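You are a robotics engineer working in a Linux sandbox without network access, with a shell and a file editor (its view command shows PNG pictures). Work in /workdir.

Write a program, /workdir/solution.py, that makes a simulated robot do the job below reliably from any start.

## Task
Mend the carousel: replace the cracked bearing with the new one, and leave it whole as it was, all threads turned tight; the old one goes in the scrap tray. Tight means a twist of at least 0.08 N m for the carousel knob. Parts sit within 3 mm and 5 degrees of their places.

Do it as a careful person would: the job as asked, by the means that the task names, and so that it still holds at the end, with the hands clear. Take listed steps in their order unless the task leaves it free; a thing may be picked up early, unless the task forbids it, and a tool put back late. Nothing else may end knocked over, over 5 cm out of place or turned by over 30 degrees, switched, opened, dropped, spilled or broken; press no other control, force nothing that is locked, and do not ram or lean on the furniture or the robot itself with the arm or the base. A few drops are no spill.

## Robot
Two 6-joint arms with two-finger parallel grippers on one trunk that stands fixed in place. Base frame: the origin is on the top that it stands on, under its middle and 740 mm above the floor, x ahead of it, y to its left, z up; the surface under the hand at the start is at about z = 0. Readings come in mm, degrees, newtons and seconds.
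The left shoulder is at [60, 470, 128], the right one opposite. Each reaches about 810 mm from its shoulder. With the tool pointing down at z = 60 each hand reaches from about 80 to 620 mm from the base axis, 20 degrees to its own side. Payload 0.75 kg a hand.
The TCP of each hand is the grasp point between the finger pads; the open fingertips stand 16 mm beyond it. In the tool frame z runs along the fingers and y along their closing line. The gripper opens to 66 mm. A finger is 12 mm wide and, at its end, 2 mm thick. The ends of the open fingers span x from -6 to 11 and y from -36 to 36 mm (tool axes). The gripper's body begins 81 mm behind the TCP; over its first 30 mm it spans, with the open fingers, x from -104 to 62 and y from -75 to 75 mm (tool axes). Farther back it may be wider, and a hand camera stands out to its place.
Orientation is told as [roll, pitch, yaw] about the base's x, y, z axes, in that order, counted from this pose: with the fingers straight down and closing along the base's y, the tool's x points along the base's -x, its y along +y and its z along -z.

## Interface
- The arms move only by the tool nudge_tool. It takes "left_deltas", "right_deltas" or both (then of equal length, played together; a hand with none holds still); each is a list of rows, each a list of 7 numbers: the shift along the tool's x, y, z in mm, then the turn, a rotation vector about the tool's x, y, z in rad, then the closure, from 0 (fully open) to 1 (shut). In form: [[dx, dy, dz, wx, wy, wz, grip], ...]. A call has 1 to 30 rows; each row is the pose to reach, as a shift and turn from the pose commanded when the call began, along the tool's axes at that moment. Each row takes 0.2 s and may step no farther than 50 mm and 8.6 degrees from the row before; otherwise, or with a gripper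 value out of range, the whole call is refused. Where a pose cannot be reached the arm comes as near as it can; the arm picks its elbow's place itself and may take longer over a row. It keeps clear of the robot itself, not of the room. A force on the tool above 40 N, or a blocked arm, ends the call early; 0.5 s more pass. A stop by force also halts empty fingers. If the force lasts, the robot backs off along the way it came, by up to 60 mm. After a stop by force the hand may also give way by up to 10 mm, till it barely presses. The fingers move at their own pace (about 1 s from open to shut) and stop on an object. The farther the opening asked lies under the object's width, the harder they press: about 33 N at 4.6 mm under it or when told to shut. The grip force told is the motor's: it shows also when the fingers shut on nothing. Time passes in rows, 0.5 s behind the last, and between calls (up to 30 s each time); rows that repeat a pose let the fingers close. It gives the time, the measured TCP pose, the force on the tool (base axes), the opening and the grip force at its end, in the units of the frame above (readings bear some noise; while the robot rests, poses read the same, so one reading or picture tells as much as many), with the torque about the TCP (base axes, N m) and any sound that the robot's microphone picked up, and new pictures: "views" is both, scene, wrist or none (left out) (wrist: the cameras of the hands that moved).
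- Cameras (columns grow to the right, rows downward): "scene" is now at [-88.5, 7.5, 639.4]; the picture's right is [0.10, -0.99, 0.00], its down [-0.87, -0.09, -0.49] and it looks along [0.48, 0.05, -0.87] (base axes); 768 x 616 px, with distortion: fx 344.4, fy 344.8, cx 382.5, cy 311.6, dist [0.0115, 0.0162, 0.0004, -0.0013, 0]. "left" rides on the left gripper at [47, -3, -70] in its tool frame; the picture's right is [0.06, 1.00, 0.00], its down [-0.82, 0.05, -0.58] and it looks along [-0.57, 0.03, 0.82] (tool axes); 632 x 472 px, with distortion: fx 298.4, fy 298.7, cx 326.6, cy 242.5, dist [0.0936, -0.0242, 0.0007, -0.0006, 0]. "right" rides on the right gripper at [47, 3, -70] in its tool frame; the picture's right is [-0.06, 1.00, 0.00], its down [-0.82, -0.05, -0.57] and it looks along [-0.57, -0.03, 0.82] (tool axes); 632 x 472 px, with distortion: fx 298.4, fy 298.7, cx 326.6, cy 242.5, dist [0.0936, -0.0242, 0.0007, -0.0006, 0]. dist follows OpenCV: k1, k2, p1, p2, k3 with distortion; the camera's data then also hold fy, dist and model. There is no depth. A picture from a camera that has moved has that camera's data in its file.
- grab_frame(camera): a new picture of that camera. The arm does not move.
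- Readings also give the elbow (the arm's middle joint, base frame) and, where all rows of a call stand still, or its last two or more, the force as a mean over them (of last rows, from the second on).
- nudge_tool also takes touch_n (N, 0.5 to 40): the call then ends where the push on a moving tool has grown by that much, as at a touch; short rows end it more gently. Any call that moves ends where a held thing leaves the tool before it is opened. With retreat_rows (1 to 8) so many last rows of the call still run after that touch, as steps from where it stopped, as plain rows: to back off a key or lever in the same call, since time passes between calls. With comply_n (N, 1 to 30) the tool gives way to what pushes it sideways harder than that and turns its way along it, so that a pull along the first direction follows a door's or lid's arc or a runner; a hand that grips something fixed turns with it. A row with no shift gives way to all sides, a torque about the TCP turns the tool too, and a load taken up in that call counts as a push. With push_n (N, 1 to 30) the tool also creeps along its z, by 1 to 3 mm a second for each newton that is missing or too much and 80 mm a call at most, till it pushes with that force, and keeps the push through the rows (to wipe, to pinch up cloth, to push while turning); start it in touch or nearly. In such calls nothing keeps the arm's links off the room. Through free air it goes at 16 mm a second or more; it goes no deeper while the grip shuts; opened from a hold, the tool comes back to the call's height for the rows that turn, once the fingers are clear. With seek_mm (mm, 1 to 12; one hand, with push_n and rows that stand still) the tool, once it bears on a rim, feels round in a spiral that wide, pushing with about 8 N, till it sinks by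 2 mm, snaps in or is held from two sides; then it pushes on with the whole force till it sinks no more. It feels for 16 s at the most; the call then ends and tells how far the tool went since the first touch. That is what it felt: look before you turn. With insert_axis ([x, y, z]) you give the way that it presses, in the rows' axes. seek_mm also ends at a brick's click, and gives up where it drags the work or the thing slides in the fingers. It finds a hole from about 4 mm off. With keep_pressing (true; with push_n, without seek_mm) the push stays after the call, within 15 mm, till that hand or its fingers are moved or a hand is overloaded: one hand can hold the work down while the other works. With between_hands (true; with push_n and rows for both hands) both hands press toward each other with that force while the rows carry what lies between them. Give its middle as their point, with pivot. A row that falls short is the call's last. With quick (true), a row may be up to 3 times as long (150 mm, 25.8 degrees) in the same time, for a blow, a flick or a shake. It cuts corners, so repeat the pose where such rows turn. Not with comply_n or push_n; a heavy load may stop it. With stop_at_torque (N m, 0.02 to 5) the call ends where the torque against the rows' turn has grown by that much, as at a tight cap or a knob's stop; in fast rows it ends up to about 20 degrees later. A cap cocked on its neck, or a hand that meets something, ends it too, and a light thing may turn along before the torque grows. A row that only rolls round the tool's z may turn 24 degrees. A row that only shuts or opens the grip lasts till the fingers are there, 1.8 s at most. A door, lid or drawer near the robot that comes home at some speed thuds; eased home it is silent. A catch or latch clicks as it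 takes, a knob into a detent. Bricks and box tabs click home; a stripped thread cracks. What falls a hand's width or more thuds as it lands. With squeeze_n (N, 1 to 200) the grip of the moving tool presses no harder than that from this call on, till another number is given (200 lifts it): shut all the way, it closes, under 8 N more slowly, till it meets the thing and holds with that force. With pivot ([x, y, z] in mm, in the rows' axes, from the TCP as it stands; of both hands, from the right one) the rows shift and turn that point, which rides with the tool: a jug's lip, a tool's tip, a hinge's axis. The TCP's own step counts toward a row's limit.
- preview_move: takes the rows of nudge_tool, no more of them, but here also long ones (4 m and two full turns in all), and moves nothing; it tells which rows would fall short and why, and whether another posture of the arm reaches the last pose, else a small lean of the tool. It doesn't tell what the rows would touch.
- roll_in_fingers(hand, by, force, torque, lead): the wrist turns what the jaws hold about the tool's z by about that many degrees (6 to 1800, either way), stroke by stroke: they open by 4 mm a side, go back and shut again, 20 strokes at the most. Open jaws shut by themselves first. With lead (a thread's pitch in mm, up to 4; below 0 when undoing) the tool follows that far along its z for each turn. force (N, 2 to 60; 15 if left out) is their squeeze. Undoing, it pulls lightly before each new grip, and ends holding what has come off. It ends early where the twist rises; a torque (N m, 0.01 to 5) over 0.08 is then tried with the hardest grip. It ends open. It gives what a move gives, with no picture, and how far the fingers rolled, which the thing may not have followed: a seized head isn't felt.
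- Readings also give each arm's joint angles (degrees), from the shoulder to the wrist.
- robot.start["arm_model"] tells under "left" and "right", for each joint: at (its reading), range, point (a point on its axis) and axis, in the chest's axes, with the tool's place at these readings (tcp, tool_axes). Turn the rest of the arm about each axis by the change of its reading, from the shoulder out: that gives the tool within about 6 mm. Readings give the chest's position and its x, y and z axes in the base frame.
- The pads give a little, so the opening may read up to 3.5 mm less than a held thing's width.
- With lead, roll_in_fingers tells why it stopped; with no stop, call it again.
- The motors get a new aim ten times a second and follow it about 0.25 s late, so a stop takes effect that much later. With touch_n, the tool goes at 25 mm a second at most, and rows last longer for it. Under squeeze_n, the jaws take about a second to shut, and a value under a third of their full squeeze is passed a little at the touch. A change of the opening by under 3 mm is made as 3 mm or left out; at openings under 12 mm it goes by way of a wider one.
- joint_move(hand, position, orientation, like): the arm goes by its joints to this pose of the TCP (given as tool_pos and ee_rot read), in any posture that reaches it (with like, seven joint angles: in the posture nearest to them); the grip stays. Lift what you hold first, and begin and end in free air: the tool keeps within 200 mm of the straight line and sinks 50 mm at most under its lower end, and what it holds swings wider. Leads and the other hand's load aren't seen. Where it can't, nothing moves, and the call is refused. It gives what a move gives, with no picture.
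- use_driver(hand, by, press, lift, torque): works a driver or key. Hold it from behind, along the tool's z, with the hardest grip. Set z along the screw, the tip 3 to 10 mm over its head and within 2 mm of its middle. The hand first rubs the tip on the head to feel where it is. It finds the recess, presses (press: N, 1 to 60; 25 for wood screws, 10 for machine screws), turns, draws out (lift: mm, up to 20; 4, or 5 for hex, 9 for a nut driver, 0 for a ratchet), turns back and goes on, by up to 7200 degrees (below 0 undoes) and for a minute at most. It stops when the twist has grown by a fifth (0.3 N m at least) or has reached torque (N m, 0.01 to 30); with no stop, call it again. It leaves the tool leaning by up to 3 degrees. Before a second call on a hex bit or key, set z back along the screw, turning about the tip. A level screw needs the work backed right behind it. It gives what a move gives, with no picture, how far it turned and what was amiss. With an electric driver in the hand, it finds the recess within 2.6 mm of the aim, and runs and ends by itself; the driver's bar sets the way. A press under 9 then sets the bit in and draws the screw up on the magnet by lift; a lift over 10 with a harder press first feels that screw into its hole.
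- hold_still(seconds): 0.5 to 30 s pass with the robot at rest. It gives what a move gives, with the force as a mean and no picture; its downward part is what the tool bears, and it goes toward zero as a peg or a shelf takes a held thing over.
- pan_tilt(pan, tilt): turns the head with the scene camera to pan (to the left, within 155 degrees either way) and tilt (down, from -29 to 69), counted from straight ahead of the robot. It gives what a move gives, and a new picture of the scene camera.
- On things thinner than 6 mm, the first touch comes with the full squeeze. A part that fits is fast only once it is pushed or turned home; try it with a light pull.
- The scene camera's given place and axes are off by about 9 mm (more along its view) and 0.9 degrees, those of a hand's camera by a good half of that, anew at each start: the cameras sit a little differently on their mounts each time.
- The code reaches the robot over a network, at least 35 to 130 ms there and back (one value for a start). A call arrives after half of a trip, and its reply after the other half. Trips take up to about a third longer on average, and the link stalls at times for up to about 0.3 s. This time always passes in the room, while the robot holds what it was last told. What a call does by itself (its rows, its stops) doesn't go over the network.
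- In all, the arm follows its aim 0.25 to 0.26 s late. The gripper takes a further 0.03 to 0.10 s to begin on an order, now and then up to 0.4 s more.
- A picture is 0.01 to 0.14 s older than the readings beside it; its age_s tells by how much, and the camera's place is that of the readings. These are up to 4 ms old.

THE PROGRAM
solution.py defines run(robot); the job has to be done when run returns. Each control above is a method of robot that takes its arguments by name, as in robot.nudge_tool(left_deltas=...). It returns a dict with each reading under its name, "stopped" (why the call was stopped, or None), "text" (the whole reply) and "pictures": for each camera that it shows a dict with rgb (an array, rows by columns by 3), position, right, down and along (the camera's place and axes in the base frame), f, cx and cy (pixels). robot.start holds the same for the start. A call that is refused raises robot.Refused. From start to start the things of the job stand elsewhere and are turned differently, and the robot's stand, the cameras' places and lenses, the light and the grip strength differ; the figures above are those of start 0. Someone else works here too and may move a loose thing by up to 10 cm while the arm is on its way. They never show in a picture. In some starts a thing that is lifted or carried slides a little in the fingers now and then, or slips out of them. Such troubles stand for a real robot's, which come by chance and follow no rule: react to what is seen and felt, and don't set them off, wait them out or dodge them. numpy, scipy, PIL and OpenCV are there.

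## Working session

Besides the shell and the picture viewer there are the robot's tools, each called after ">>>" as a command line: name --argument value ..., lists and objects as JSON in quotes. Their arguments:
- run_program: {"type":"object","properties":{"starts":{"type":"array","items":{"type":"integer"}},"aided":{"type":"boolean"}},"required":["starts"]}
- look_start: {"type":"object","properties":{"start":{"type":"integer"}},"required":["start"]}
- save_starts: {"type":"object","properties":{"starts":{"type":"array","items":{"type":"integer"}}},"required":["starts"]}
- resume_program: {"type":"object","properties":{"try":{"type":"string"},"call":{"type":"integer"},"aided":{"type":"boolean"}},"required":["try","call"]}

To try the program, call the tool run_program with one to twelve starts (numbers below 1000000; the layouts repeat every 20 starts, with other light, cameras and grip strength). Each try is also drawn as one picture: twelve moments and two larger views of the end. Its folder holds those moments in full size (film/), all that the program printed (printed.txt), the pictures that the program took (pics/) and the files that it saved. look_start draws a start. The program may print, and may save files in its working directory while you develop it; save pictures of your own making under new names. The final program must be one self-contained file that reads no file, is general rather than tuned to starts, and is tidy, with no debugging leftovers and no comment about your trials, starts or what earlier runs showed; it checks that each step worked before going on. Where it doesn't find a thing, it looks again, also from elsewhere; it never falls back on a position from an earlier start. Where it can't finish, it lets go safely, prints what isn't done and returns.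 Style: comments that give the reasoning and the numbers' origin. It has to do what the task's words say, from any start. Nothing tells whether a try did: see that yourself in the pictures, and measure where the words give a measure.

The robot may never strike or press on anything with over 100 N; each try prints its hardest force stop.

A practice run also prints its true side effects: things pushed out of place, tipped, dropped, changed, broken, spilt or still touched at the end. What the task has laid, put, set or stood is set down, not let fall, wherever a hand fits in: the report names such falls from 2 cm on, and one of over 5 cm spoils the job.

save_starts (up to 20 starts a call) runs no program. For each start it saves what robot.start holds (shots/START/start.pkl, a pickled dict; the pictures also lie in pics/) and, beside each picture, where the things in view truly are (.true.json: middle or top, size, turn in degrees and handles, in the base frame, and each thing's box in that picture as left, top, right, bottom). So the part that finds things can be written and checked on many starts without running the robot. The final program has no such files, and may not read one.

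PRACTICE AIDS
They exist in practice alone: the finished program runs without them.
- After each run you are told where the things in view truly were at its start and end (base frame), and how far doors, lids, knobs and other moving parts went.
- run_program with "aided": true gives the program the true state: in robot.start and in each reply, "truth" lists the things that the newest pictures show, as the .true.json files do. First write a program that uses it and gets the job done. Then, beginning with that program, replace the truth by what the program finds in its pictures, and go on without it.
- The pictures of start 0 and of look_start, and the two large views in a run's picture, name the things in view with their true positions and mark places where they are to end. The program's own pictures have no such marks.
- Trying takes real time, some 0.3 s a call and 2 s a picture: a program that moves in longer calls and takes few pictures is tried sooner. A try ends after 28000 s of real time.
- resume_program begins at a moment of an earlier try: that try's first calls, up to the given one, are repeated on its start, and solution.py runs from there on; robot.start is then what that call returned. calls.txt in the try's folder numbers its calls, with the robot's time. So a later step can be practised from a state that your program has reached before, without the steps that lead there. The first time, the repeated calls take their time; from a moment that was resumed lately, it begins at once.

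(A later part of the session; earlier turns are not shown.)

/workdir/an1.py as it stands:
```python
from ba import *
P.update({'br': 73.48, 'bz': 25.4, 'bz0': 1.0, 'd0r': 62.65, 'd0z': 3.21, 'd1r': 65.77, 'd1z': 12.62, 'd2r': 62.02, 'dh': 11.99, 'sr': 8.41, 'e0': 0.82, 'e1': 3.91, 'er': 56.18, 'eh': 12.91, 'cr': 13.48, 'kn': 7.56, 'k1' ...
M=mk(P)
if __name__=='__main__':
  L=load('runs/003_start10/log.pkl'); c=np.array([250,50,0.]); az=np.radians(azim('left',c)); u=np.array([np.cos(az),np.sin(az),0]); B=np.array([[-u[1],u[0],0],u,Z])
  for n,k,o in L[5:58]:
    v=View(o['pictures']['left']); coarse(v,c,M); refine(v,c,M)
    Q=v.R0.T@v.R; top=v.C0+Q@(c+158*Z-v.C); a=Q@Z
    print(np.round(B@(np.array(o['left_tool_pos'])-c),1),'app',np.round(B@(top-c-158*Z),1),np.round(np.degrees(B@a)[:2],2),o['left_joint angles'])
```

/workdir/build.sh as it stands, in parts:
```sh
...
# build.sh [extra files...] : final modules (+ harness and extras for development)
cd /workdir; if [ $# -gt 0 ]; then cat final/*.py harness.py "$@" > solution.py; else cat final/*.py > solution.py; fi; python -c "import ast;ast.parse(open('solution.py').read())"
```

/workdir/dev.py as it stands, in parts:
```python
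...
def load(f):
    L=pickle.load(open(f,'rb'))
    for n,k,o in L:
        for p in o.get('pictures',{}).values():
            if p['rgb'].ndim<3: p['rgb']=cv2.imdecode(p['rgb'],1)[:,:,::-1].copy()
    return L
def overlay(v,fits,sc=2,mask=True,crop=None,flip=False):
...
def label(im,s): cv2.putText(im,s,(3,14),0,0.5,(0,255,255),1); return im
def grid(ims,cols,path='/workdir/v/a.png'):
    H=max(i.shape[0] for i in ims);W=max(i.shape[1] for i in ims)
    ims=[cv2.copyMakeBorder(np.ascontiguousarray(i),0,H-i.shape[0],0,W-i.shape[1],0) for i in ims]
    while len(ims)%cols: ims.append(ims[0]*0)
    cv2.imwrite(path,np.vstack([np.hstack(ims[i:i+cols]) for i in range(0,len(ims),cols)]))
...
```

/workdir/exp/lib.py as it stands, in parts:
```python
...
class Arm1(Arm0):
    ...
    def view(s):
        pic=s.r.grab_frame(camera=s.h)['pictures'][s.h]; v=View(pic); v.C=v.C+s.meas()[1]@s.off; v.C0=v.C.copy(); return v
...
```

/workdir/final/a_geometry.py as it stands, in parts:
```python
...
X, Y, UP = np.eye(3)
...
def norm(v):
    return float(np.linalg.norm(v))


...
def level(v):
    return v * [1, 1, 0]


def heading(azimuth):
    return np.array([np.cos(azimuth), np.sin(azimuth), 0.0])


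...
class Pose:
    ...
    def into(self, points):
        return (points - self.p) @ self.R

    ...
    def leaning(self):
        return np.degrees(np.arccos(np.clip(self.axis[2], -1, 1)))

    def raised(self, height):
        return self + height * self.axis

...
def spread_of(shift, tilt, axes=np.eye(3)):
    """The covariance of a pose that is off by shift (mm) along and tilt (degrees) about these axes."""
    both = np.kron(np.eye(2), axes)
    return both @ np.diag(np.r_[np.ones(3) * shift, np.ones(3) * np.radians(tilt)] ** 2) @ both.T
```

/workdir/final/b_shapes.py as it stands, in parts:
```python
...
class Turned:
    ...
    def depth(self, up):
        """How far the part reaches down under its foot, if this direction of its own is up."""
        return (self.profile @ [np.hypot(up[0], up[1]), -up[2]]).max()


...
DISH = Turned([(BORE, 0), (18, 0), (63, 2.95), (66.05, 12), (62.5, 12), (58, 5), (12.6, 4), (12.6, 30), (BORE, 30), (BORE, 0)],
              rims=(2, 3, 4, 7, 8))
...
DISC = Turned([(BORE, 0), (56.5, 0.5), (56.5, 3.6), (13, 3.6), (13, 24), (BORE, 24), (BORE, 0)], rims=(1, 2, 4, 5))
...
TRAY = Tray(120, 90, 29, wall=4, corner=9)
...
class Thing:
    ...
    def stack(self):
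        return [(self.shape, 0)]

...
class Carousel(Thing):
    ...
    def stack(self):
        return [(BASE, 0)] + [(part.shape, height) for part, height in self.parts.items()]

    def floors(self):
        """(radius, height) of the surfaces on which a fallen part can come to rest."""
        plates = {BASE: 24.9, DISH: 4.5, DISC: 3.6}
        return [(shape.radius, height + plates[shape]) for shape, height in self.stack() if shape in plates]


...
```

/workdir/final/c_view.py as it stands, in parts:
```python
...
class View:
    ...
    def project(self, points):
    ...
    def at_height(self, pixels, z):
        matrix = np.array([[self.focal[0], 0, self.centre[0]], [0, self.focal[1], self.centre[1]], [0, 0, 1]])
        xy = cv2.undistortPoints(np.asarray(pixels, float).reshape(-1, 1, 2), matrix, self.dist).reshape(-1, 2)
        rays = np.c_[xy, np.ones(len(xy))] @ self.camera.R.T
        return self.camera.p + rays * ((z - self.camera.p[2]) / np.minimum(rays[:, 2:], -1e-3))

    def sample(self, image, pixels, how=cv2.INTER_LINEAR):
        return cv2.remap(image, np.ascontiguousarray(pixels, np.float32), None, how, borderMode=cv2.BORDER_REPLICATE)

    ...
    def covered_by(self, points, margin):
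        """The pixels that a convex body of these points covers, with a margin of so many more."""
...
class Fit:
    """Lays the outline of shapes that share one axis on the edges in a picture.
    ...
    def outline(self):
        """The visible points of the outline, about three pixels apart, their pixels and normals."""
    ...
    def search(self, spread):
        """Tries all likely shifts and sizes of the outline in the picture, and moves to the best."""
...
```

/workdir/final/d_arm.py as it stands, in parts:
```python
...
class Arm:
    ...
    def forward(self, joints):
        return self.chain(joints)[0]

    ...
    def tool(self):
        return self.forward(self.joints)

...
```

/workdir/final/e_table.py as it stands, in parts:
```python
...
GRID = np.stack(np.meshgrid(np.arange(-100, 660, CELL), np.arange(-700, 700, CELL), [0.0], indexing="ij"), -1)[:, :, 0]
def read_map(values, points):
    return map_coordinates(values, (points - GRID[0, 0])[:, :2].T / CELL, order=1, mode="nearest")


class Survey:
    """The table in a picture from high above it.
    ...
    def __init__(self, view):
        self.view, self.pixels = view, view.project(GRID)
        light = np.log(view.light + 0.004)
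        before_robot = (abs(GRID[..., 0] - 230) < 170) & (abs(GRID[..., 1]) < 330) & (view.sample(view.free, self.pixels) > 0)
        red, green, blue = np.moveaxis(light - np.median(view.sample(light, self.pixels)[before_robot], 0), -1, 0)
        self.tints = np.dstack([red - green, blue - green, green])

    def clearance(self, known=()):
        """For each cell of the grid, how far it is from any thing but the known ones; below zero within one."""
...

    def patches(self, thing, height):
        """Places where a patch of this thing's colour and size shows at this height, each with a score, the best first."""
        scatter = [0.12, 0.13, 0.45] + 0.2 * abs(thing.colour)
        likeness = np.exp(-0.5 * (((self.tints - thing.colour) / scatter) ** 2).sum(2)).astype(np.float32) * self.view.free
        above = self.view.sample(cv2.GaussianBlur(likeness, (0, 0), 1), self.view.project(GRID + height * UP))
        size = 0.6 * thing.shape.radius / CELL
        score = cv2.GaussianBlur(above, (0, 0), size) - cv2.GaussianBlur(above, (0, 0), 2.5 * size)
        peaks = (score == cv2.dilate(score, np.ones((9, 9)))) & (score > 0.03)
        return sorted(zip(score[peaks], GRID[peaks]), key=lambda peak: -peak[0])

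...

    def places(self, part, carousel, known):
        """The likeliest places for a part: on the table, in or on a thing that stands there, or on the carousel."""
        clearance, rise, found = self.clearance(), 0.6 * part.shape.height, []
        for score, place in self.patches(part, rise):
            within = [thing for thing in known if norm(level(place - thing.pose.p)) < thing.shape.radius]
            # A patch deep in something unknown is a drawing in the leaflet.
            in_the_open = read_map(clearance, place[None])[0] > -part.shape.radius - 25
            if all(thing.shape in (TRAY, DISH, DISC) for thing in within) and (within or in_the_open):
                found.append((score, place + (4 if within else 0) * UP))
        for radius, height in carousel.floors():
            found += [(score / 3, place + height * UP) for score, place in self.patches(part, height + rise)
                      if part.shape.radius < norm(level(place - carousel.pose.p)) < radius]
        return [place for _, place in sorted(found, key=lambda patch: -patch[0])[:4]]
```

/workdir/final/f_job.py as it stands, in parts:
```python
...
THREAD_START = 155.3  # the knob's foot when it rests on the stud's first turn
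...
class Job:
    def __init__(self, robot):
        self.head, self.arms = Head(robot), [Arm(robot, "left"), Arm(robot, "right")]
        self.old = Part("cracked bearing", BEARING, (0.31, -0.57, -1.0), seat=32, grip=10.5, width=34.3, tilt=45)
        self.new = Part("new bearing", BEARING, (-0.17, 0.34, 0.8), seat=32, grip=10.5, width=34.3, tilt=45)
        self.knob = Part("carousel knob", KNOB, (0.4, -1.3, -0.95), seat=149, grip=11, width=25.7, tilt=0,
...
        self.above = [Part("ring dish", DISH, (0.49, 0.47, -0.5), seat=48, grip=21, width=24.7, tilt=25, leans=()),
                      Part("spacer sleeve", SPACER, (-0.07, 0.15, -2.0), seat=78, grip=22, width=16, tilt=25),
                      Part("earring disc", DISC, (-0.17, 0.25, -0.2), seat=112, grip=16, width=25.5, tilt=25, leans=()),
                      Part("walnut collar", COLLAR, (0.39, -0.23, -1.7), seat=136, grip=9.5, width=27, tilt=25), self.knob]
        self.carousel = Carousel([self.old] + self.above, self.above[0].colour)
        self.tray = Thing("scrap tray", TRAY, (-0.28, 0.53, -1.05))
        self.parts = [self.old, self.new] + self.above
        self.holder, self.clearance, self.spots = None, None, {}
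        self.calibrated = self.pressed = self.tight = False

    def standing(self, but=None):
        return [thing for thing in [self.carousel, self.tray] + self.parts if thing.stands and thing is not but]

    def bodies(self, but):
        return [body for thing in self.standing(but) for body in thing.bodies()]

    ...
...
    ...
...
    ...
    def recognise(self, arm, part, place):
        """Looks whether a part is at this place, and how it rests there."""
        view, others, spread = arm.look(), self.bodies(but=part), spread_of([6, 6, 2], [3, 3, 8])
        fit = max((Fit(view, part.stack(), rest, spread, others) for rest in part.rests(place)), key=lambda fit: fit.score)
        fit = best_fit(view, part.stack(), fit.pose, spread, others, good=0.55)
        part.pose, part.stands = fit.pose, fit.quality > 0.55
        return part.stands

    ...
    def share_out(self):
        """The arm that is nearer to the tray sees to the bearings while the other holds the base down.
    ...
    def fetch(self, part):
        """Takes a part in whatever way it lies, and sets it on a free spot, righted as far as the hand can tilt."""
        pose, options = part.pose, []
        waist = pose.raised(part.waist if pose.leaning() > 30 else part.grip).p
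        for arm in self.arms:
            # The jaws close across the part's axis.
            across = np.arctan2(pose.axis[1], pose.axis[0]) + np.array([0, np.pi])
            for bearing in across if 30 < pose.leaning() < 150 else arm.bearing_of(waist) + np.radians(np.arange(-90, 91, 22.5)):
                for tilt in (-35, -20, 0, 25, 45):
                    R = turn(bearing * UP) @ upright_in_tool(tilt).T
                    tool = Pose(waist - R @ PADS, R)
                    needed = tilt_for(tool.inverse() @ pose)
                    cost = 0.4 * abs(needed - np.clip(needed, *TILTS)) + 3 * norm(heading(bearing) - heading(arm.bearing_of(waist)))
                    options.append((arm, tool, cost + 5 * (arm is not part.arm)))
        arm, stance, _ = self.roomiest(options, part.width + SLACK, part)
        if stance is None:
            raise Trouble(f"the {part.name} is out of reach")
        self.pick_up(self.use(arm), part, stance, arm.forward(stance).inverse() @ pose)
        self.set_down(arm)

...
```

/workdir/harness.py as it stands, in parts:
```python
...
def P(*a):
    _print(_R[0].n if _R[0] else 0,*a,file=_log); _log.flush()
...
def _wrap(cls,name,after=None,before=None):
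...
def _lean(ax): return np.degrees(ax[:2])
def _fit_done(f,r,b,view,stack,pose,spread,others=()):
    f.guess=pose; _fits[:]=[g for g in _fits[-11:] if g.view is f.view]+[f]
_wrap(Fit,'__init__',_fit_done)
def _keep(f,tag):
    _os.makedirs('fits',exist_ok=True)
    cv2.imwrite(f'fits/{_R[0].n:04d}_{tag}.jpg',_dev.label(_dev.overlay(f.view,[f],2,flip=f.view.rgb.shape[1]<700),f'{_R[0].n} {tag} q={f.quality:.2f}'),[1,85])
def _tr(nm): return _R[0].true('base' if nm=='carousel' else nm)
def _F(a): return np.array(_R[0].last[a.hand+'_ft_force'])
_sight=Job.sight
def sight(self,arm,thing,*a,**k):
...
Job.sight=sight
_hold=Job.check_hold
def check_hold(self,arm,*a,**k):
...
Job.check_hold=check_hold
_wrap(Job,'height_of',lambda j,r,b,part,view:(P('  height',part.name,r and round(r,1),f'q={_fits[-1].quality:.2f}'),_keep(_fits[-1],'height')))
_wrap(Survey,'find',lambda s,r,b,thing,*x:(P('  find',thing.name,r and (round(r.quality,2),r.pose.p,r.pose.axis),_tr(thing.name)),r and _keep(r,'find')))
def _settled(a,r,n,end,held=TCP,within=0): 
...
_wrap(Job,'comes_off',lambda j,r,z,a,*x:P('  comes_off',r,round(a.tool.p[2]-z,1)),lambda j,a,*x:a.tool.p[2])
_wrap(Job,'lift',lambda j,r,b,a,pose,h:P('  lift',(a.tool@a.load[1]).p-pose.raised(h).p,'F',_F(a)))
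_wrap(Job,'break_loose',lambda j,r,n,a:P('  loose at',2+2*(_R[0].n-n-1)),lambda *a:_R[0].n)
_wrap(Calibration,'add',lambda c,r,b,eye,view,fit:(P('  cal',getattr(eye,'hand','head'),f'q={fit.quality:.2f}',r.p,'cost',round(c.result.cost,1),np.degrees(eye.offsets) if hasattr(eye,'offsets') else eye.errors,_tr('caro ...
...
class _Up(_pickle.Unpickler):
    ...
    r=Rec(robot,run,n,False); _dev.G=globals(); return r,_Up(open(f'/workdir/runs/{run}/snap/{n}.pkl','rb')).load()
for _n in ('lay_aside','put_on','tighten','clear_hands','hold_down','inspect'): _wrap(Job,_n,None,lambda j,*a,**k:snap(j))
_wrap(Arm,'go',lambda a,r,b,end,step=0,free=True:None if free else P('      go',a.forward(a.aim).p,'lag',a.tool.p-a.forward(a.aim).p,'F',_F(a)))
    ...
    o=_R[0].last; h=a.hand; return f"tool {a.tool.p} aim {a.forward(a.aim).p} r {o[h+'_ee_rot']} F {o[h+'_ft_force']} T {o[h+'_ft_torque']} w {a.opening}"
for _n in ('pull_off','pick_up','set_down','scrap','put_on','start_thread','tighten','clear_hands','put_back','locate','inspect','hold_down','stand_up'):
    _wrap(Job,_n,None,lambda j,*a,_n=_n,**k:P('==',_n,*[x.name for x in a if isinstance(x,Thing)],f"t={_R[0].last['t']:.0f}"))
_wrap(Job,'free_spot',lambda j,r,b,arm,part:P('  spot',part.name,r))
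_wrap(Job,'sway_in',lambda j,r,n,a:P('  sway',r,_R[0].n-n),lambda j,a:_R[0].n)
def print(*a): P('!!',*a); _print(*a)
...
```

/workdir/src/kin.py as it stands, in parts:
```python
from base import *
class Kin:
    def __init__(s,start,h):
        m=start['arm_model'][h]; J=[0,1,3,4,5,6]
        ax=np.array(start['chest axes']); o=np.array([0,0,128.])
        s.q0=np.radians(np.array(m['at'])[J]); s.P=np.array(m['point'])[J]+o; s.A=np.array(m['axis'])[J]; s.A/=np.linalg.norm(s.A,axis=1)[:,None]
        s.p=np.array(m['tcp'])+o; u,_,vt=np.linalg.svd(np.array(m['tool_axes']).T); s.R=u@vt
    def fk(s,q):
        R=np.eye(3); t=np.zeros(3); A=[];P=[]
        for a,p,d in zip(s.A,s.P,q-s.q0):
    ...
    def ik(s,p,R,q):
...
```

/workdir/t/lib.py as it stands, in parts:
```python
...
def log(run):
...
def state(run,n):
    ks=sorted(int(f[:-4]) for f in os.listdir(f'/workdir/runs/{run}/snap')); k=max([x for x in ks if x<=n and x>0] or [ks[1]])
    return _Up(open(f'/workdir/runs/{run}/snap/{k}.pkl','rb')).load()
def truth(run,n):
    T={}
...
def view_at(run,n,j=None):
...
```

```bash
        """A last look at the knob, which is down only if everything under it is, and into the tray."""
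        self.hover(self.use(self.knob.arm), self.carousel)
        if not self.shows_on_spindle(self.knob, self.knob.seat) or self.carousel.parts[self.knob] > self.knob.seat + 2:
            self.tight = False
            raise Trouble("the knob is not down")
        arm = self.use(self.old.arm)
        self.overview(arm, self.tray)
        self.sight(arm, self.old, spread_of([6, 6, 1.5], 0.5))
        if not self.in_tray(self.old):
            raise Trouble("the cracked bearing is not in the tray")
        self.rest(arm)

    def undone(self):
        steps = ["the cracked bearing is not in the scrap tray"] * (not self.in_tray(self.old))
        steps += [f"the {part.name} is not on the carousel" for part in self.parts[1:] if part not in self.carousel.parts]
        return steps + ["the knob is not turned tight on the mended carousel"] * (not self.tight)


def run(robot):
    job, troubles = Job(robot), []
    while len(troubles) < 40 and max(map(troubles.count, troubles), default=0) < 5:
        try:
            job.clear_hands()
            if not job.calibrated:
                job.calibrate()
            job.take_stock()
            job.mend()
            job.inspect()
            print("The carousel is mended, and the cracked bearing is in the scrap tray.")
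            return
        except (Trouble, robot.Refused) as trouble:
            print(f"Trouble: {trouble}.")
            troubles.append(str(trouble))
    for _ in range(3):
        try:
            job.clear_hands()
            break
        except (Trouble, robot.Refused) as trouble:
            print(f"Trouble: {trouble}.")
    print("Not done: " + "; ".join(job.undone() or ["the last check of the work"]) + ".")
E
python - <<'E'
p='/workdir/final/f_job.py'; s=open(p).read()
a=s.index('    def fit(self, arm, view'); b=s.index('    def hover(')
s=s[:a]+'''    def refit(self, arm, thing, spread):
        """Looks for a thing near its last place, with the hand's camera. Returns the fit, or None."""
        view, guess = arm.look(), thing.pose
        if guess.leaning() < 4:
            guess = Pose(guess.p, turn_onto(guess.axis, UP) @ guess.R)
        in_hand = [(arm.load[0].shape, arm.tool @ arm.load[1])] if arm.load else []
        fit = Fit(view, thing.stack(), guess, spread, self.bodies(but=thing) + in_hand)
        if fit.quality < 0.5:
            return None
        thing.pose, thing.stands = fit.pose, True
        return fit

    def sight(self, arm, thing, spread):
        if (fit := self.refit(arm, thing, spread)) is None:
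            thing.stands = False
            raise Trouble(f"the {thing.name} is not where it was")
        return fit

'''+s[b:]
a=s.index('    def height_of_top('); b=s.index('    def holds(')
s=s[:a]+'''    def shows_on_spindle(self, part, height):
        """Looks whether a part is topmost on the spindle, its foot near this height, and notes the answer."""
        parts = self.carousel.parts
        parts[part] = height
        if whole := self.refit(part.arm, self.carousel, spread_of([6, 6, 1.5], 0.5)):
            axis, under = self.carousel.pose, self.carousel.stack()[:-1]
            axis = Fit(whole.view, under, axis, spread_of(1.5, 0.5), [(part.shape, axis.raised(height))]).pose
            others = [(shape, axis.raised(foot)) for shape, foot in under]
            fit = Fit(whole.view, part.stack(), axis.raised(height), spread_of([0.7, 0.7, 3], 0.5), others)
            seen = axis.into(fit.pose.p)[2]
            if fit.quality > 0.5 and abs(seen - height) < 6:
                parts[part] = seen if part is self.knob else part.seat
                return True
        del parts[part]
        return False

'''+s[b:]
a=s.index('        parts = self.carousel.parts\n        if [other.seat'); b=s.index('    def calibrate(')
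s=s[:a]+'''        if [other.seat for other in self.parts[1:]].index(part.seat) != len(self.carousel.parts):
            return False
        self.hover(self.use(part.arm), self.carousel)
        return self.shows_on_spindle(part, THREAD_START - 2 if part is self.knob else part.seat)

'''+s[b:]
s=s.replace('''"carousel knob", KNOB, (0.4, -1.3, -0.95), seat=149, grip=11, width=25.7, tilt=0, leans=(63, 90, 180))''','''"carousel knob", KNOB, (0.4, -1.3, -0.95), seat=149, grip=11, width=25.7, tilt=0,
                         leans=(63, 90, 180), waist=17)''')
open(p,'w').write(s)
p='/workdir/final/b_shapes.py'; s=open(p).read()
s=s.replace('''    leans: the angles at which it can lie after a fall."""

    def __init__(self, name, shape, colour, seat, grip, width, tilt, leans=(90,)):''','''    leans: the angles at which it can lie after a fall. It is then gripped at its waist."""

    def __init__(self, name, shape, colour, seat, grip, width, tilt, leans=(90,), waist=None):''').replace('''        R = upright_in_tool(tilt)
''','''        self.waist, R = waist or shape.height / 2, upright_in_tool(tilt)
''')
open(p,'w').write(s)
p='/workdir/final/a_geometry.py'; s=open(p).read()
s=s.replace('''def nearest_rotation(M):''','''def tilt_for(held):
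    """The tilt of the fingers at which what has this pose in the tool stands upright."""
    return np.degrees(np.arctan2(-held.axis[0], -held.axis[2]))


def nearest_rotation(M):''')
open(p,'w').write(s)
E
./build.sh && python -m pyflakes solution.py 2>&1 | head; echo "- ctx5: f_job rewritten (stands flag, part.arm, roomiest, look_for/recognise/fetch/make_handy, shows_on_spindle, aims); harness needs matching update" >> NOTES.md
```

```text
python3.13: No module named pyflakes
```

```bash
cd /workdir && python - <<'E'
p='/workdir/final/f_job.py'; s=open(p).read()
s=s.replace('''        return self.shows_on_spindle(part, THREAD_START - 2 if part is self.knob else part.seat)
''','''        if not self.shows_on_spindle(part, THREAD_START - 2 if part is self.knob else part.seat):
            self.carousel.stands = self.refit(part.arm, self.carousel, spread_of([8, 8, 1.5], 0.5)) is not None
        return part in self.carousel.parts
''')
s=s.replace('''        waist = pose.raised(part.waist if pose.leaning() > 30 else part.grip).p
''','''        waist = pose.raised(part.waist if pose.leaning() > 30 else part.grip).p
        waist[2] = max(waist[2], pose.p[2] - part.shape.depth(pose.R[2]) + 10)  # the fingertips reach 8 mm farther down
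''')
open(p,'w').write(s)

p='harness.py'; s=open(p).read()
a=s.index('_sight=Job.sight'); b=s.index('_hold=Job.check_hold')
s=s[:a]+'''def _refit(j,r,b,arm,thing,*a):
    f=_fits[-1]; P('  sight',arm.hand[0],thing.name,f'q={f.quality:.2f}',f.pose.p,'d',f.pose.p-f.guess.p,'lean',_lean(f.pose.axis),_tr(thing.name)); _keep(f,thing.name.split()[-1])
_wrap(Job,'refit',_refit)
def _recog(j,r,b,arm,part,place):
    f=[f for f in _fits if f.pose is part.pose][0]; P('  recog',arm.hand[0],part.name,r,f'q={f.quality:.2f} s={f.score:.2f}',part.pose.raised(part.shape.height/2).p,'at',place,'lean',round(part.pose.leaning()),_tr(part.name)); _keep(f,'recog')
_wrap(Job,'recognise',_recog)
_wrap(Job,'roomiest',lambda j,r,b,o,op,but:P('  room',r[0] and r[0].hand[0],round(r[2],1),r[0] and np.round(np.degrees(r[1])),r[0] and 'tilt %.0f'%(180-r[0].forward(r[1]).leaning())))
_wrap(Survey,'places',lambda s,r,b,part,*x:P('  places',part.name,[p.round().tolist() for p in r],_tr(part.name)))
'''+s[b:]
s=s.replace("_fits[-11:]","_fits[-25:]")
a=s.index("_wrap(Job,'height_of'"); b=s.index("_wrap(Survey,'find'")
s=s[:a]+"_wrap(Job,'shows_on_spindle',lambda j,r,b,part,h:(P('  height',part.name,r,round(j.carousel.pose.into(_fits[-1].pose.p)[2],1),f'q={_fits[-1].quality:.2f}',_tr(part.name)),_keep(_fits[-1],'height')))\n"+s[b:]
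a=s.index("_wrap(Job,'lift'"); b=s.index("_wrap(Job,'break_loose'")
s=s[:a]+s[b:]
s=s.replace("'hold_down','stand_up')","'hold_down','fetch','look_for','back_on_spindle')").replace("lambda j,r,b,arm,part:P('  spot'","lambda j,r,b,arm,part,tilt:P('  spot'")
s=s.replace("for _n in ('lay_aside','put_on','tighten','clear_hands','hold_down','inspect')","for _n in ('lay_aside','put_on','tighten','clear_hands','hold_down','inspect','fetch')")
open(p,'w').write(s)
p='t/lib.py'; s=open(p).read()
s=s.replace("    return _Up(open(f'/workdir/runs/{run}/snap/{k}.pkl','rb')).load()\n","""    j=_Up(open(f'/workdir/runs/{run}/snap/{k}.pkl','rb')).load()
    if not hasattr(j,'parts'):
        class R: start=dict(log(run)[0][2],pictures={c:dict(p,rgb=np.zeros((9,9,3),np.uint8)) for c,p in log(run)[0][2]['pictures'].items()})
        m=Job(R); m.head,m.arms=j.head,j.arms; new={t.name:t for t in m.parts+[m.tray,m.carousel]}
        for t in j.things: new[t.name].pose,new[t.name].stands=t.pose,t.pose is not None
        m.carousel.parts={new[p.name]:h for p,h in j.carousel.parts.items()}; m.clearance=j.clearance; j=m
        for a in j.arms: a.load=None
        if j.tray.pose is not None and j.carousel.pose is not None: j.share_out()
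    return j
""")
open(p,'w').write(s)
E
cat > t/fall.py <<'E'
from lib import *
import re
ims=[]
for run in sys.argv[1:]:
    lines=open(f'runs/{run}/dev.txt').read().split('\n')
    for i,l in enumerate(lines):
        if '!! DROP' in l:
            n=int(l.split()[0]); j,h,v=view_at(run,n-1); part=[p for p in j.parts if p.name in l][0]; T=truth(run,n); c=np.array(T[part.name]['centre'])
            off=j.carousel.pose.p[:2]-T['marble carousel base']['centre'][:2]; c[:2]+=off
            if int(re.search(r'axis (\d+)',l).group(1))<3: continue
            s=''
            for k in (n-1,n):
                pl=Survey(view_at(run,k,j)[2]).places(part,j.carousel,j.standing()); s+=str([int(norm(level(p-c)))*(1 if p[2]<5 else -1) for p in pl])
            vs=[]
            for m in lines[i+1:i+3]:
                if '   view ' in m: vs.append(int(m.split()[0]))
            if len(vs)==2:
                _,a,v=view_at(run,vs[1],j); a.look=lambda:v; t=time.time()
                place=level(c)+[5,-4,0]+(115.6 if c[2]>100 else 0)*UP
                r=j.recognise(a,part,place); t=time.time()-t
                f=Fit(v,part.stack(),part.pose,spread_of(.3,.5),j.bodies(part))
                s+=f' {r} q={f.quality:.2f} s={f.score:.2f} lean {part.pose.leaning():.0f} d {part.pose.raised(part.shape.height/2).p-c} z {a.tool.p[2]:.0f} {t:.1f}s'
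                if part.shape.radius<30: ims.append(label(overlay(v,[f],2,crop=(200,200),flip=True),f'{run[-2:]} {f.quality:.2f}'))
            print(run[-2:],part.name,T[part.name]['tilt'],s)
grid(ims,6)
E
./py t/fall.py 027_start2{1,3,4,5,6,7,8,9} 027_start30
```

```text
21 carousel knob 64 [2][2] True q=0.93 s=0.70 lean 64 d [ 1.29 -1.01  1.1 ] z 77 0.9s
21 walnut collar 180 [531, 491, 435, 461][501, 441, 471, -8] True q=0.78 s=0.72 lean 2 d [-0.3  -0.36  0.76] z 184 0.5s
21 earring disc 0 [492, 15, 368, 334][496, 15, 334, 372] True q=0.70 s=0.68 lean 0 d [ 1.14  0.99 -1.56] z 76 0.1s
21 spacer sleeve 44 [494, 455, 348, 637][380, 339, 346, 431] True q=0.66 s=0.59 lean 90 d [  0.48   5.45 -41.21] z 231 0.4s
21 ring dish 0 [10][3] True q=0.76 s=0.70 lean 0 d [ 0.02 -0.88  1.21] z 80 0.1s
23 carousel knob 90 [1][11] True q=0.81 s=0.69 lean 90 d [ 0.88 -0.63 -0.95] z 186 0.8s
23 walnut collar 180 [997, 5, 1007, 999][2, 454, 417, 384] True q=0.86 s=0.77 lean 2 d [-1.24  0.37 -0.9 ] z 70 0.5s
23 earring disc 0 [25, 1040, 543, 274][28, 279, 244, 549] True q=0.74 s=0.64 lean 0 d [-2.26 -0.73 -0.74] z 76 0.1s
24 carousel knob 180 [3, 525][6] True q=0.91 s=0.83 lean 177 d [-1.22 -0.86 -1.32] z 189 0.8s
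24 walnut collar 0 [2, 813, 562, 817][2, 562, 491] True q=0.82 s=0.73 lean 2 d [-0.3   1.75  0.52] z 192 0.4s
24 earring disc 0 [2, 841, 689, 957][8, 851, 691, 486] True q=0.71 s=0.70 lean 0 d [-0.42 -1.71  0.82] z 77 0.1s
24 spacer sleeve 0 [7, 367, 812, 394][7, 409, 394, 207] True q=0.84 s=0.73 lean 1 d [-0.41 -0.05  0.05] z 82 0.4s
25 carousel knob 90 [1, 772][10] True q=0.96 s=0.92 lean 91 d [-0.33 -1.28  0.69] z 77 0.8s
25 walnut collar 0 [1032, 1158, 0, 1038][9, 379, 308, 858] True q=0.93 s=0.89 lean 1 d [-0.77  0.54 -0.12] z 73 0.4s
26 carousel knob 62 [2, 723][5, 730] True q=0.89 s=0.76 lean 61 d [ 1.    1.74 -0.76] z 189 0.8s
26 walnut collar 0 [4, 761, 301][4, 771]
26 earring disc 7 [6, 409, 463, 173][5, 446, 467, 173] True q=0.79 s=0.71 lean 7 d [1.45 1.36 1.12] z 83 0.2s
26 spacer sleeve 90 [486, 176, 146, 627][191, 704, 16, 905] True q=0.96 s=0.92 lean 90 d [ 2.09  0.39 -1.  ] z 72 0.5s
26 ring dish 0 [6, 817][817] True q=0.86 s=0.84 lean 0 d [2.96 2.37 1.34] z 79 0.1s
27 carousel knob 180 [][2, -44] True q=0.77 s=0.54 lean 177 d [ 0.72 -1.17 -1.38] z 190 0.8s
27 walnut collar 0 [1, 485, 975, 507][1, 485, 516, 536] True q=0.91 s=0.86 lean 1 d [ 2.76 -1.7  -0.8 ] z 71 0.4s
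27 earring disc 0 [11, 392, 831, 353][15, 393, 352, 480] True q=0.76 s=0.63 lean 0 d [ 1.74  0.68 -0.05] z 77 0.1s
27 spacer sleeve 90 [346, 1017, 26, 1019][325, 443, 26, 468] True q=0.99 s=0.96 lean 92 d [ 4.73 -2.66 -1.6 ] z 74 0.4s
28 carousel knob 180 [11, 321][9, 332] True q=0.84 s=0.62 lean 178 d [-4.62 -0.4  -1.77] z 79 0.8s
29 carousel knob 62 [1][4] True q=0.98 s=0.72 lean 61 d [-2.99 -2.38 -0.36] z 79 0.9s
29 walnut collar 180 [365, 423, 391, 333][419, 350, 307, 277]
30 carousel knob 180 [4, 539][9] True q=0.85 s=0.79 lean 177 d [-1.56  0.08 -0.92] z 190 0.8s
30 walnut collar 0 [4, 1047, 1064, 1050][5, 892, 352] True q=0.83 s=0.76 lean 2 d [-2.95  0.05  0.42] z 70 0.4s
```

View /workdir/v/a.png

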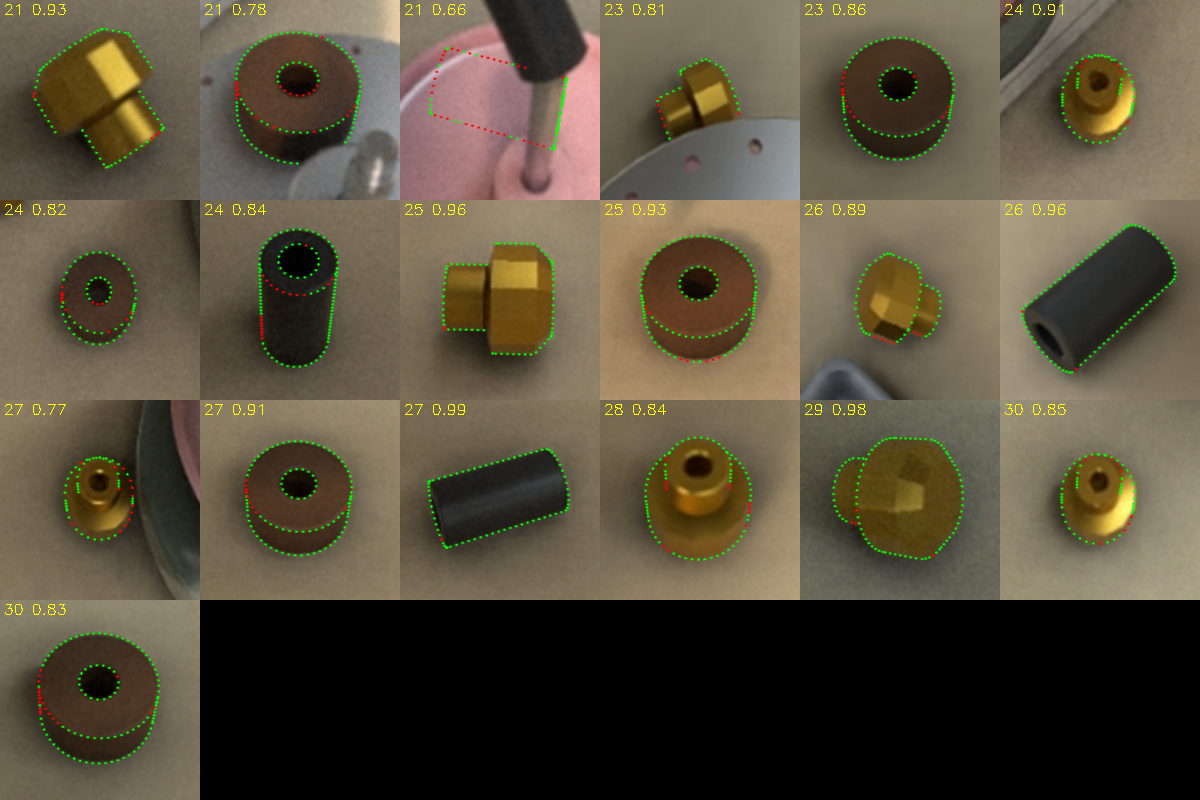

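```bash
cd /workdir && cat > t/fall2.py <<'E'
from lib import *
import re
for run in sys.argv[1:]:
    lines=open(f'runs/{run}/dev.txt').read().split('\n')
    for i,l in enumerate(lines):
        if '!! DROP' in l and ('collar' in l or 'spacer' in l or 'disc' in l):
            n=int(l.split()[0]); j,h,v=view_at(run,n-1); part=[p for p in j.parts if p.name in l][0]; T=truth(run,n); c=np.array(T[part.name]['centre'])
            c[:2]+=j.carousel.pose.p[:2]-T['marble carousel base']['centre'][:2]
            if int(re.search(r'axis (\d+)',l).group(1))<40: continue
            S=Survey(v); open_=S.clearance(j.standing()); s=''
            ring_=np.array([heading(a) for a in np.arange(24)*np.pi/12])*(part.shape.radius+30)
            rows=[(sc,(read_map(open_,p+ring_)>0).mean(),norm(level(p-c)),p) for sc,p in S.patches(part,0.6*part.shape.height)]
            print(run[-2:],part.name[:8],T[part.name]['tilt'],'TRUE',[(round(float(a),2),round(float(b),2),int(d)) for a,b,d,p in rows if d<30],'FALSE',[(round(float(a),2),round(float(b),2),p[:2].astype(int).tolist()) for a,b,d,p in rows if d>=30 and b>0.35][:3])
            if 'spacer' in l: u=v.project(c[None])[0].round().astype(int); print('     tint',S.tints[u[1],u[0]])
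E
./py t/fall2.py 027_start2{1,3,4,5,6,7,8,9} 027_start30
```

```text
21 earring  0 TRUE [(0.28, 0.75, 15)] FALSE [(0.29, 0.46, [525, 345]), (0.27, 0.38, [490, 165]), (0.26, 0.58, [480, -20])]
23 walnut c 180 TRUE [(0.27, 1.0, 5)] FALSE [(0.07, 0.46, [-100, 135]), (0.07, 0.67, [610, 635]), (0.06, 0.38, [450, -600])]
23 earring  0 TRUE [(0.24, 0.96, 25)] FALSE [(0.22, 0.38, [655, -450]), (0.18, 0.54, [515, 30]), (0.07, 0.38, [195, -535])]
24 walnut c 0 TRUE [(0.35, 1.0, 2)] FALSE [(0.23, 0.38, [225, -665]), (0.15, 0.38, [175, -665]), (0.08, 0.75, [520, 570])]
24 earring  0 TRUE [(0.39, 1.0, 2)] FALSE [(0.25, 0.38, [655, -330]), (0.24, 0.38, [655, 485]), (0.13, 0.42, [375, -80])]
24 spacer s 0 TRUE [(0.22, 0.83, 7)] FALSE [(0.15, 0.54, [490, -490]), (0.15, 1.0, [195, -80]), (0.15, 0.54, [260, -645])]
     tint [-0.15  0.22 -2.72]
25 walnut c 0 TRUE [(0.18, 1.0, 0)] FALSE [(0.24, 0.38, [255, -605]), (0.09, 0.38, [325, -605]), (0.08, 0.5, [495, -600])]
26 walnut c 0 TRUE [(0.38, 1.0, 4)] FALSE [(0.1, 0.75, [585, 525]), (0.04, 0.46, [605, -495]), (0.04, 1.0, [335, -100])]
26 earring  7 TRUE [(0.39, 0.79, 6)] FALSE [(0.1, 0.38, [515, -50]), (0.1, 0.38, [500, 60]), (0.06, 0.38, [-100, 345])]
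26 spacer s 90 TRUE [(0.16, 0.96, 14)] FALSE [(0.2, 1.0, [275, -110]), (0.17, 1.0, [245, -115]), (0.17, 0.5, [555, -540])]
     tint [-0.23  0.37 -1.97]
27 walnut c 0 TRUE [(0.28, 1.0, 1)] FALSE [(0.27, 0.38, [275, -560]), (0.21, 0.38, [-100, 260]), (0.18, 0.38, [210, -560])]
27 earring  0 TRUE [(0.25, 1.0, 11)] FALSE [(0.14, 0.54, [545, -65]), (0.07, 0.46, [200, -485]), (0.06, 1.0, [285, 60])]
27 spacer s 90 TRUE [(0.19, 0.75, 26)] FALSE [(0.2, 0.46, [480, -545]), (0.18, 0.46, [315, -545]), (0.16, 0.42, [-30, 400])]
     tint [-0.21  0.35 -2.54]
29 walnut c 180 TRUE [] FALSE [(0.33, 0.38, [-100, 320]), (0.32, 0.38, [-100, 355]), (0.32, 0.38, [-100, 275])]
30 walnut c 0 TRUE [(0.33, 1.0, 4)] FALSE [(0.25, 0.38, [255, -665]), (0.16, 0.38, [200, -665]), (0.09, 0.38, [510, -660])]
```

```bash
cd /workdir && cat > t/fall3.py <<'E'
from lib import *
rng=np.random.default_rng(1); false=[]
for run in sys.argv[1:]:
    lines=open(f'runs/{run}/dev.txt').read().split('\n'); s=run[-2:]
    for i,l in enumerate(lines):
        if '== set_down' in l or '== scrap' in l:
            m=next((x for x in lines[i:] if '  sight' in x and 'tray' not in x),None); n=int(m.split()[0])
            j,a,v=view_at(run,n); a.look=lambda:v; part=[p for p in j.parts if p.name in m]
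            if not part or a.opening<60: continue
            part=part[0]; j.carousel.parts.pop(part,None)
            p=np.array([float(x) for x in m.split('[')[1].split(']')[0].split()])
            r=j.recognise(a,part,level(p)+[1,1,4*(part is j.old)]); f=Fit(v,part.stack(),part.pose,spread_of(.3,.5),j.bodies(part))
            s+=f' {part.name[:3]} {f.quality:.2f}/{part.pose.leaning():.0f}'
    print(s)
    # false positives: small parts sought on pictures of the carousel and its surroundings
    ns=[int(l.split()[0]) for l in lines if 'sight' in l and ('carousel q' in l or 'tray' in l)]
    for n in rng.choice(ns,5):
        j,a,v=view_at(run,n); a.look=lambda:v; part=[j.above[1],j.above[3],j.knob][rng.integers(3)]
        place=v.at_height([[rng.uniform(150,480),rng.uniform(60,220)]],max(0,a.tool.p[2]-100))[0]; j.bodies=lambda but:[]
        j.recognise(a,part,place); f=Fit(v,part.stack(),part.pose,spread_of(.3,.5)); false.append((round(float(f.quality),2),part.name[:6],round(part.pose.leaning())))
print(sorted(false)[::-1][:15],len(false))
E
./py t/fall3.py 026_start{39,40,41,42,43,44,46} 024_start{31,34,37,38}
```

```text
39 car 0.95/1 wal 0.82/3 ear 0.80/1 spa 0.94/2 rin 0.83/0 cra 0.86/2
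40 car 0.93/1 wal 0.81/1 ear 0.81/1 spa 0.95/1 rin 0.84/1 cra 0.83/2
41 car 0.95/1 wal 0.80/3 ear 0.88/1 spa 0.86/2 rin 0.83/0 cra 0.84/1
42 car 0.92/2 wal 0.82/1 ear 0.79/1 spa 0.85/2 rin 0.86/0 cra 0.88/1 car 0.86/1
43 car 0.95/2 wal 0.77/2 ear 0.79/1 spa 0.89/1 rin 0.84/0 cra 0.85/1
44 car 0.99/2 wal 0.83/2 ear 0.85/1 spa 0.87/1 rin 0.85/0 cra 0.88/2
46 car 0.87/1 wal 0.70/1 wal 0.70/1 ear 0.81/1 spa 0.88/1 rin 0.87/0 cra 0.86/2
31 car 0.86/1 wal 0.80/1 ear 0.68/0 spa 0.82/1 rin 0.85/0 cra 0.88/1 car 0.93/1 car 0.97/1
34 car 0.88/1 wal 0.83/1 ear 0.74/1 spa 0.94/1 rin 0.83/0 cra 0.90/2 car 0.91/1
37 car 0.99/0 wal 0.81/1 ear 0.80/1 spa 0.95/1 rin 0.84/0 cra 0.75/1 cra 0.75/1 cra 0.87/2
38 car 0.97/2 wal 0.84/2 ear 0.64/0 spa 0.93/1 rin 0.88/0 cra 0.89/2
[(0.77, 'walnut', 88), (0.75, 'walnut', 89), (0.75, 'carous', 87), (0.7, 'walnut', 89), (0.7, 'spacer', 90), (0.7, 'carous', 90), (0.64, 'walnut', 96), (0.62, 'spacer', 91), (0.59, 'spacer', 103), (0.58, 'spacer', 97), (0.58, 'spacer', 93), (0.57, 'spacer', 92), (0.55, 'walnut', 94), (0.55, 'spacer', 87), (0.54, 'walnut', 95)] 55
```

```bash
cd /workdir && python - <<'E'
p='final/e_table.py'; s=open(p).read()
a=s.index("        before_robot ="); b=s.index("        self.tints =")
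s=s[:a]+'''        shown = view.sample(view.free, self.pixels) > 0
        before_robot = np.argsort(np.linalg.norm((GRID[shown] - 230 * X) * [2, 1, 0], axis=1))[:7000]
        red, green, blue = np.moveaxis(light - np.median(view.sample(light, self.pixels)[shown][before_robot], 0), -1, 0)
'''+s[b:]
s=s.replace('''        scatter = [0.12, 0.13, 0.45] + 0.2 * abs(thing.colour)
        likeness = np.exp(-0.5 * (((self.tints - thing.colour) / scatter) ** 2).sum(2)).astype(np.float32) * self.view.free
''','''        likeness = np.exp(-0.5 * self.unlike(thing) ** 2).astype(np.float32) * self.view.free
''')
s=s.replace('''    def patches(self, thing, height):''','''    def unlike(self, thing):
        """For each pixel, by how many times the usual scatter its colour differs from this thing's."""
        return np.linalg.norm((self.tints - thing.colour) / ([0.12, 0.13, 0.45] + 0.2 * abs(thing.colour)), axis=2)

    def patches(self, thing, height):''')
a=s.index("    def places(")
s=s[:a]+'''    def places(self, part, carousel, known):
        """The likeliest places for a part: on the table, in or on a thing that stands there, or on the carousel."""
        clearance, rise, found = self.clearance(known), 0.6 * part.shape.height, []
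        around = (part.shape.radius + 30) * np.array([heading(azimuth) for azimuth in np.arange(24) * np.pi / 12])
        for score, place in self.patches(part, rise):
            within = [thing for thing in known if norm(level(place - thing.pose.p)) < thing.shape.radius]
            in_the_open = np.mean(read_map(clearance, place + around) > 0)  # unlike a drawing, or a bit of the robot
            if in_the_open > 0.45 and all(thing.shape in (TRAY, DISH, DISC) for thing in within):
                found.append((score / 3, place + 4 * UP) if within else (score * in_the_open ** 2, place))
        for radius, height in carousel.floors():
            found += [(score / 3, place + height * UP) for score, place in self.patches(part, height + rise)
                      if part.shape.radius < norm(level(place - carousel.pose.p)) < radius]
        return [place for _, place in sorted(found, key=lambda patch: -patch[0])[:3]]
'''
open(p,'w').write(s)
p='final/f_job.py'; s=open(p).read()
s=s.replace("(-0.07, 0.15, -2.0)","(-0.15, 0.28, -2.35)")
open(p,'w').write(s)
E
cat >> t/lib.py <<'E'
def col(v,f,part):
    S=Survey(v); m=v.covered_by(f.outline()[0],1)&(v.free>0)
    return (float(np.median(S.unlike(part)[m])),np.median(S.tints[m],0)) if m.any() else (99,0*UP)
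E
sed -i "s#s+=f' {part.name\[:3\]} {f.quality:.2f}/{part.pose.leaning():.0f}'#c=col(v,f,part); s+=f' {part.name[:3]} {c[0]:.1f}'; tt.setdefault(part.name,[]).append(c[1])#; s#false=\[\]#false=[]; tt={}#; s#false.append((round(float(f.quality),2),#false.append((round(float(f.quality),2),round(col(v,f,part)[0],1),#" t/fall3.py; echo "for k,x in tt.items(): print(k,np.mean(x,0),np.std(x,0))" >> t/fall3.py
sed -i "s#s+=f' {r} q=#s+=f' col {col(v,f,part)[0]:.1f} {col(v,f,part)[1]} {r} q=#; s# d {part.pose.raised(part.shape.height/2).p-c} z {a.tool.p\[2\]:.0f} {t:.1f}s##" t/fall.py
./py t/fall3.py 026_start{39,40,41,42,43,44,46} 024_start{31,34,37,38} & ./py t/fall.py 027_start2{1,3,4,5,6,7,8,9} 027_start30 > /tmp/o.txt; wait; cat /tmp/o.txt
```

```text
39 car 1.3 wal 1.5 ear 1.2 spa 1.0 rin 0.6 cra 2.0
40 car 1.4 wal 1.0 ear 0.7 spa 0.9 rin 0.6 cra 1.4
41 car 1.7 wal 1.9 ear 1.3 spa 1.0 rin 1.1 cra 1.5
42 car 1.2 wal 1.1 ear 0.8 spa 0.9 rin 1.3 cra 1.4 car 1.7
43 car 1.2 wal 1.8 ear 1.8 spa 1.6 rin 0.8 cra 1.4
44 car 1.5 wal 1.0 ear 1.4 spa 1.4 rin 0.6 cra 1.5
46 car 0.9 wal 1.2 wal 1.2 ear 0.8 spa 1.3 rin 0.7 cra 1.5
31 car 1.8 wal 1.3 ear 2.1 spa 2.8 rin 0.4 cra 1.8 car 2.2 car 1.5
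34 car 1.4 wal 0.9 ear 1.5 spa 0.9 rin 0.9 cra 1.3 car 1.3
37 car 1.2 wal 0.9 ear 1.8 spa 0.8 rin 0.8 cra 1.8 cra 1.8 cra 1.4
38 car 1.5 wal 1.6 ear 0.7 spa 1.1 rin 1.4 cra 1.4
[(0.77, 4.4, 'walnut', 88), (0.75, 5.1, 'carous', 87), (0.75, 4.6, 'walnut', 89), (0.7, 5.1, 'carous', 90), (0.7, 3.2, 'walnut', 89), (0.7, 2.6, 'spacer', 90), (0.64, 3.5, 'walnut', 96), (0.62, 3.5, 'spacer', 91), (0.59, 2.7, 'spacer', 103), (0.58, 3.6, 'spacer', 93), (0.58, 1.3, 'spacer', 97), (0.57, 3.4, 'spacer', 92), (0.55, 8.2, 'spacer', 87), (0.55, 5.8, 'walnut', 94), (0.54, 4.8, 'walnut', 95)] 55
carousel knob [ 0.42 -1.58 -1.1 ] [0.06 0.2  0.14]
walnut collar [ 0.39 -0.16 -1.76] [0.09 0.11 0.24]
earring disc [-0.13  0.25 -0.03] [0.05 0.12 0.31]
spacer sleeve [-0.05  0.14 -2.59] [0.05 0.1  0.28]
ring dish [ 0.46  0.35 -0.46] [0.04 0.06 0.19]
cracked bearing [ 0.36 -0.63 -1.33] [0.05 0.07 0.13]
21 carousel knob 64 [2][2] col 1.9 [ 0.43 -1.71 -1.13] True q=0.93 s=0.70 lean 64
21 walnut collar 180 [105, -8, 561][104, -8] col 1.5 [ 0.47 -0.23 -2.15] True q=0.78 s=0.72 lean 2
21 earring disc 0 [14, 277, 329][15, 281, 334] col 2.2 [-0.19  0.34  0.28] True q=0.70 s=0.68 lean 0
21 spacer sleeve 44 [109, -79, 519][105, -78, 316] col 3.9 [ 0.35  0.3  -0.51] True q=0.66 s=0.59 lean 90
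21 ring dish 0 [10][3] col 0.7 [ 0.52  0.37 -0.68] True q=0.76 s=0.70 lean 0
23 carousel knob 90 [1][11] col 1.9 [ 0.41 -1.36 -1.29] True q=0.81 s=0.69 lean 90
23 walnut collar 180 [5, 409, 459][2, 406, 454] col 1.2 [ 0.47 -0.18 -2.27] True q=0.86 s=0.77 lean 2
23 earring disc 0 [25, 522, 543][28, 538, 549] col 0.4 [-0.13  0.24 -0.22] True q=0.74 s=0.64 lean 0
24 carousel knob 180 [3][6] col 2.1 [ 0.49 -1.68 -1.45] True q=0.91 s=0.83 lean 177
24 walnut collar 0 [2, 491, 650][2, 491] col 1.1 [ 0.43 -0.14 -2.14] True q=0.82 s=0.73 lean 2
24 earring disc 0 [2, 302, 372][8, 304, 367] col 2.1 [-0.21  0.43  0.62] True q=0.71 s=0.70 lean 0
24 spacer sleeve 0 [0, 399, 220][0, 399, 288] col 1.8 [ 0.    0.04 -2.75] True q=0.84 s=0.73 lean 1
25 carousel knob 90 [1][10] col 2.0 [ 0.45 -1.63 -1.38] True q=0.96 s=0.92 lean 91
25 walnut collar 0 [0, 315, 1038][9, 308, 858] col 2.4 [ 0.67 -0.53 -1.45] True q=0.93 s=0.89 lean 1
26 carousel knob 62 [2][5] col 1.7 [ 0.43 -1.56 -1.04] True q=0.89 s=0.76 lean 61
26 walnut collar 0 [4, 761, 301][4, 186, 771]
26 earring disc 7 [6, 284, 372][5, 302, 446] col 0.9 [-0.09  0.12 -0.16] True q=0.79 s=0.71 lean 7
26 spacer sleeve 90 [4, 241, 479][9, 186, 102] col 0.8 [-0.14  0.27 -2.6 ] True q=0.96 s=0.92 lean 90
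26 ring dish 0 [6][] col 0.6 [ 0.42  0.39 -0.56] True q=0.86 s=0.84 lean 0
27 carousel knob 180 [][2, -44] col 1.8 [ 0.45 -1.36 -1.75] True q=0.77 s=0.54 lean 177
27 walnut collar 0 [1][1, 180] col 0.9 [ 0.45 -0.21 -1.96] True q=0.91 s=0.86 lean 1
27 earring disc 0 [11, 263, 479][15, 263, 480] col 0.7 [-0.12  0.2  -0.33] True q=0.76 s=0.63 lean 0
27 spacer sleeve 90 [7, 510, 922][12, 510, 405] col 1.0 [-0.15  0.34 -2.32] True q=0.99 s=0.96 lean 92
28 carousel knob 180 [10][9] col 1.3 [ 0.4  -1.52 -1.09] True q=0.84 s=0.62 lean 178
29 carousel knob 62 [1][4] col 1.5 [ 0.47 -1.72 -1.14] True q=0.98 s=0.72 lean 61
29 walnut collar 180 [1130, 806, 713][806, 1126, 713]
30 carousel knob 180 [4][5] col 2.2 [ 0.49 -1.67 -1.42] True q=0.85 s=0.79 lean 177
30 walnut collar 0 [4, 344, 202][4, 352, 892] col 0.9 [ 0.43 -0.18 -2.  ] True q=0.83 s=0.76 lean 2
```

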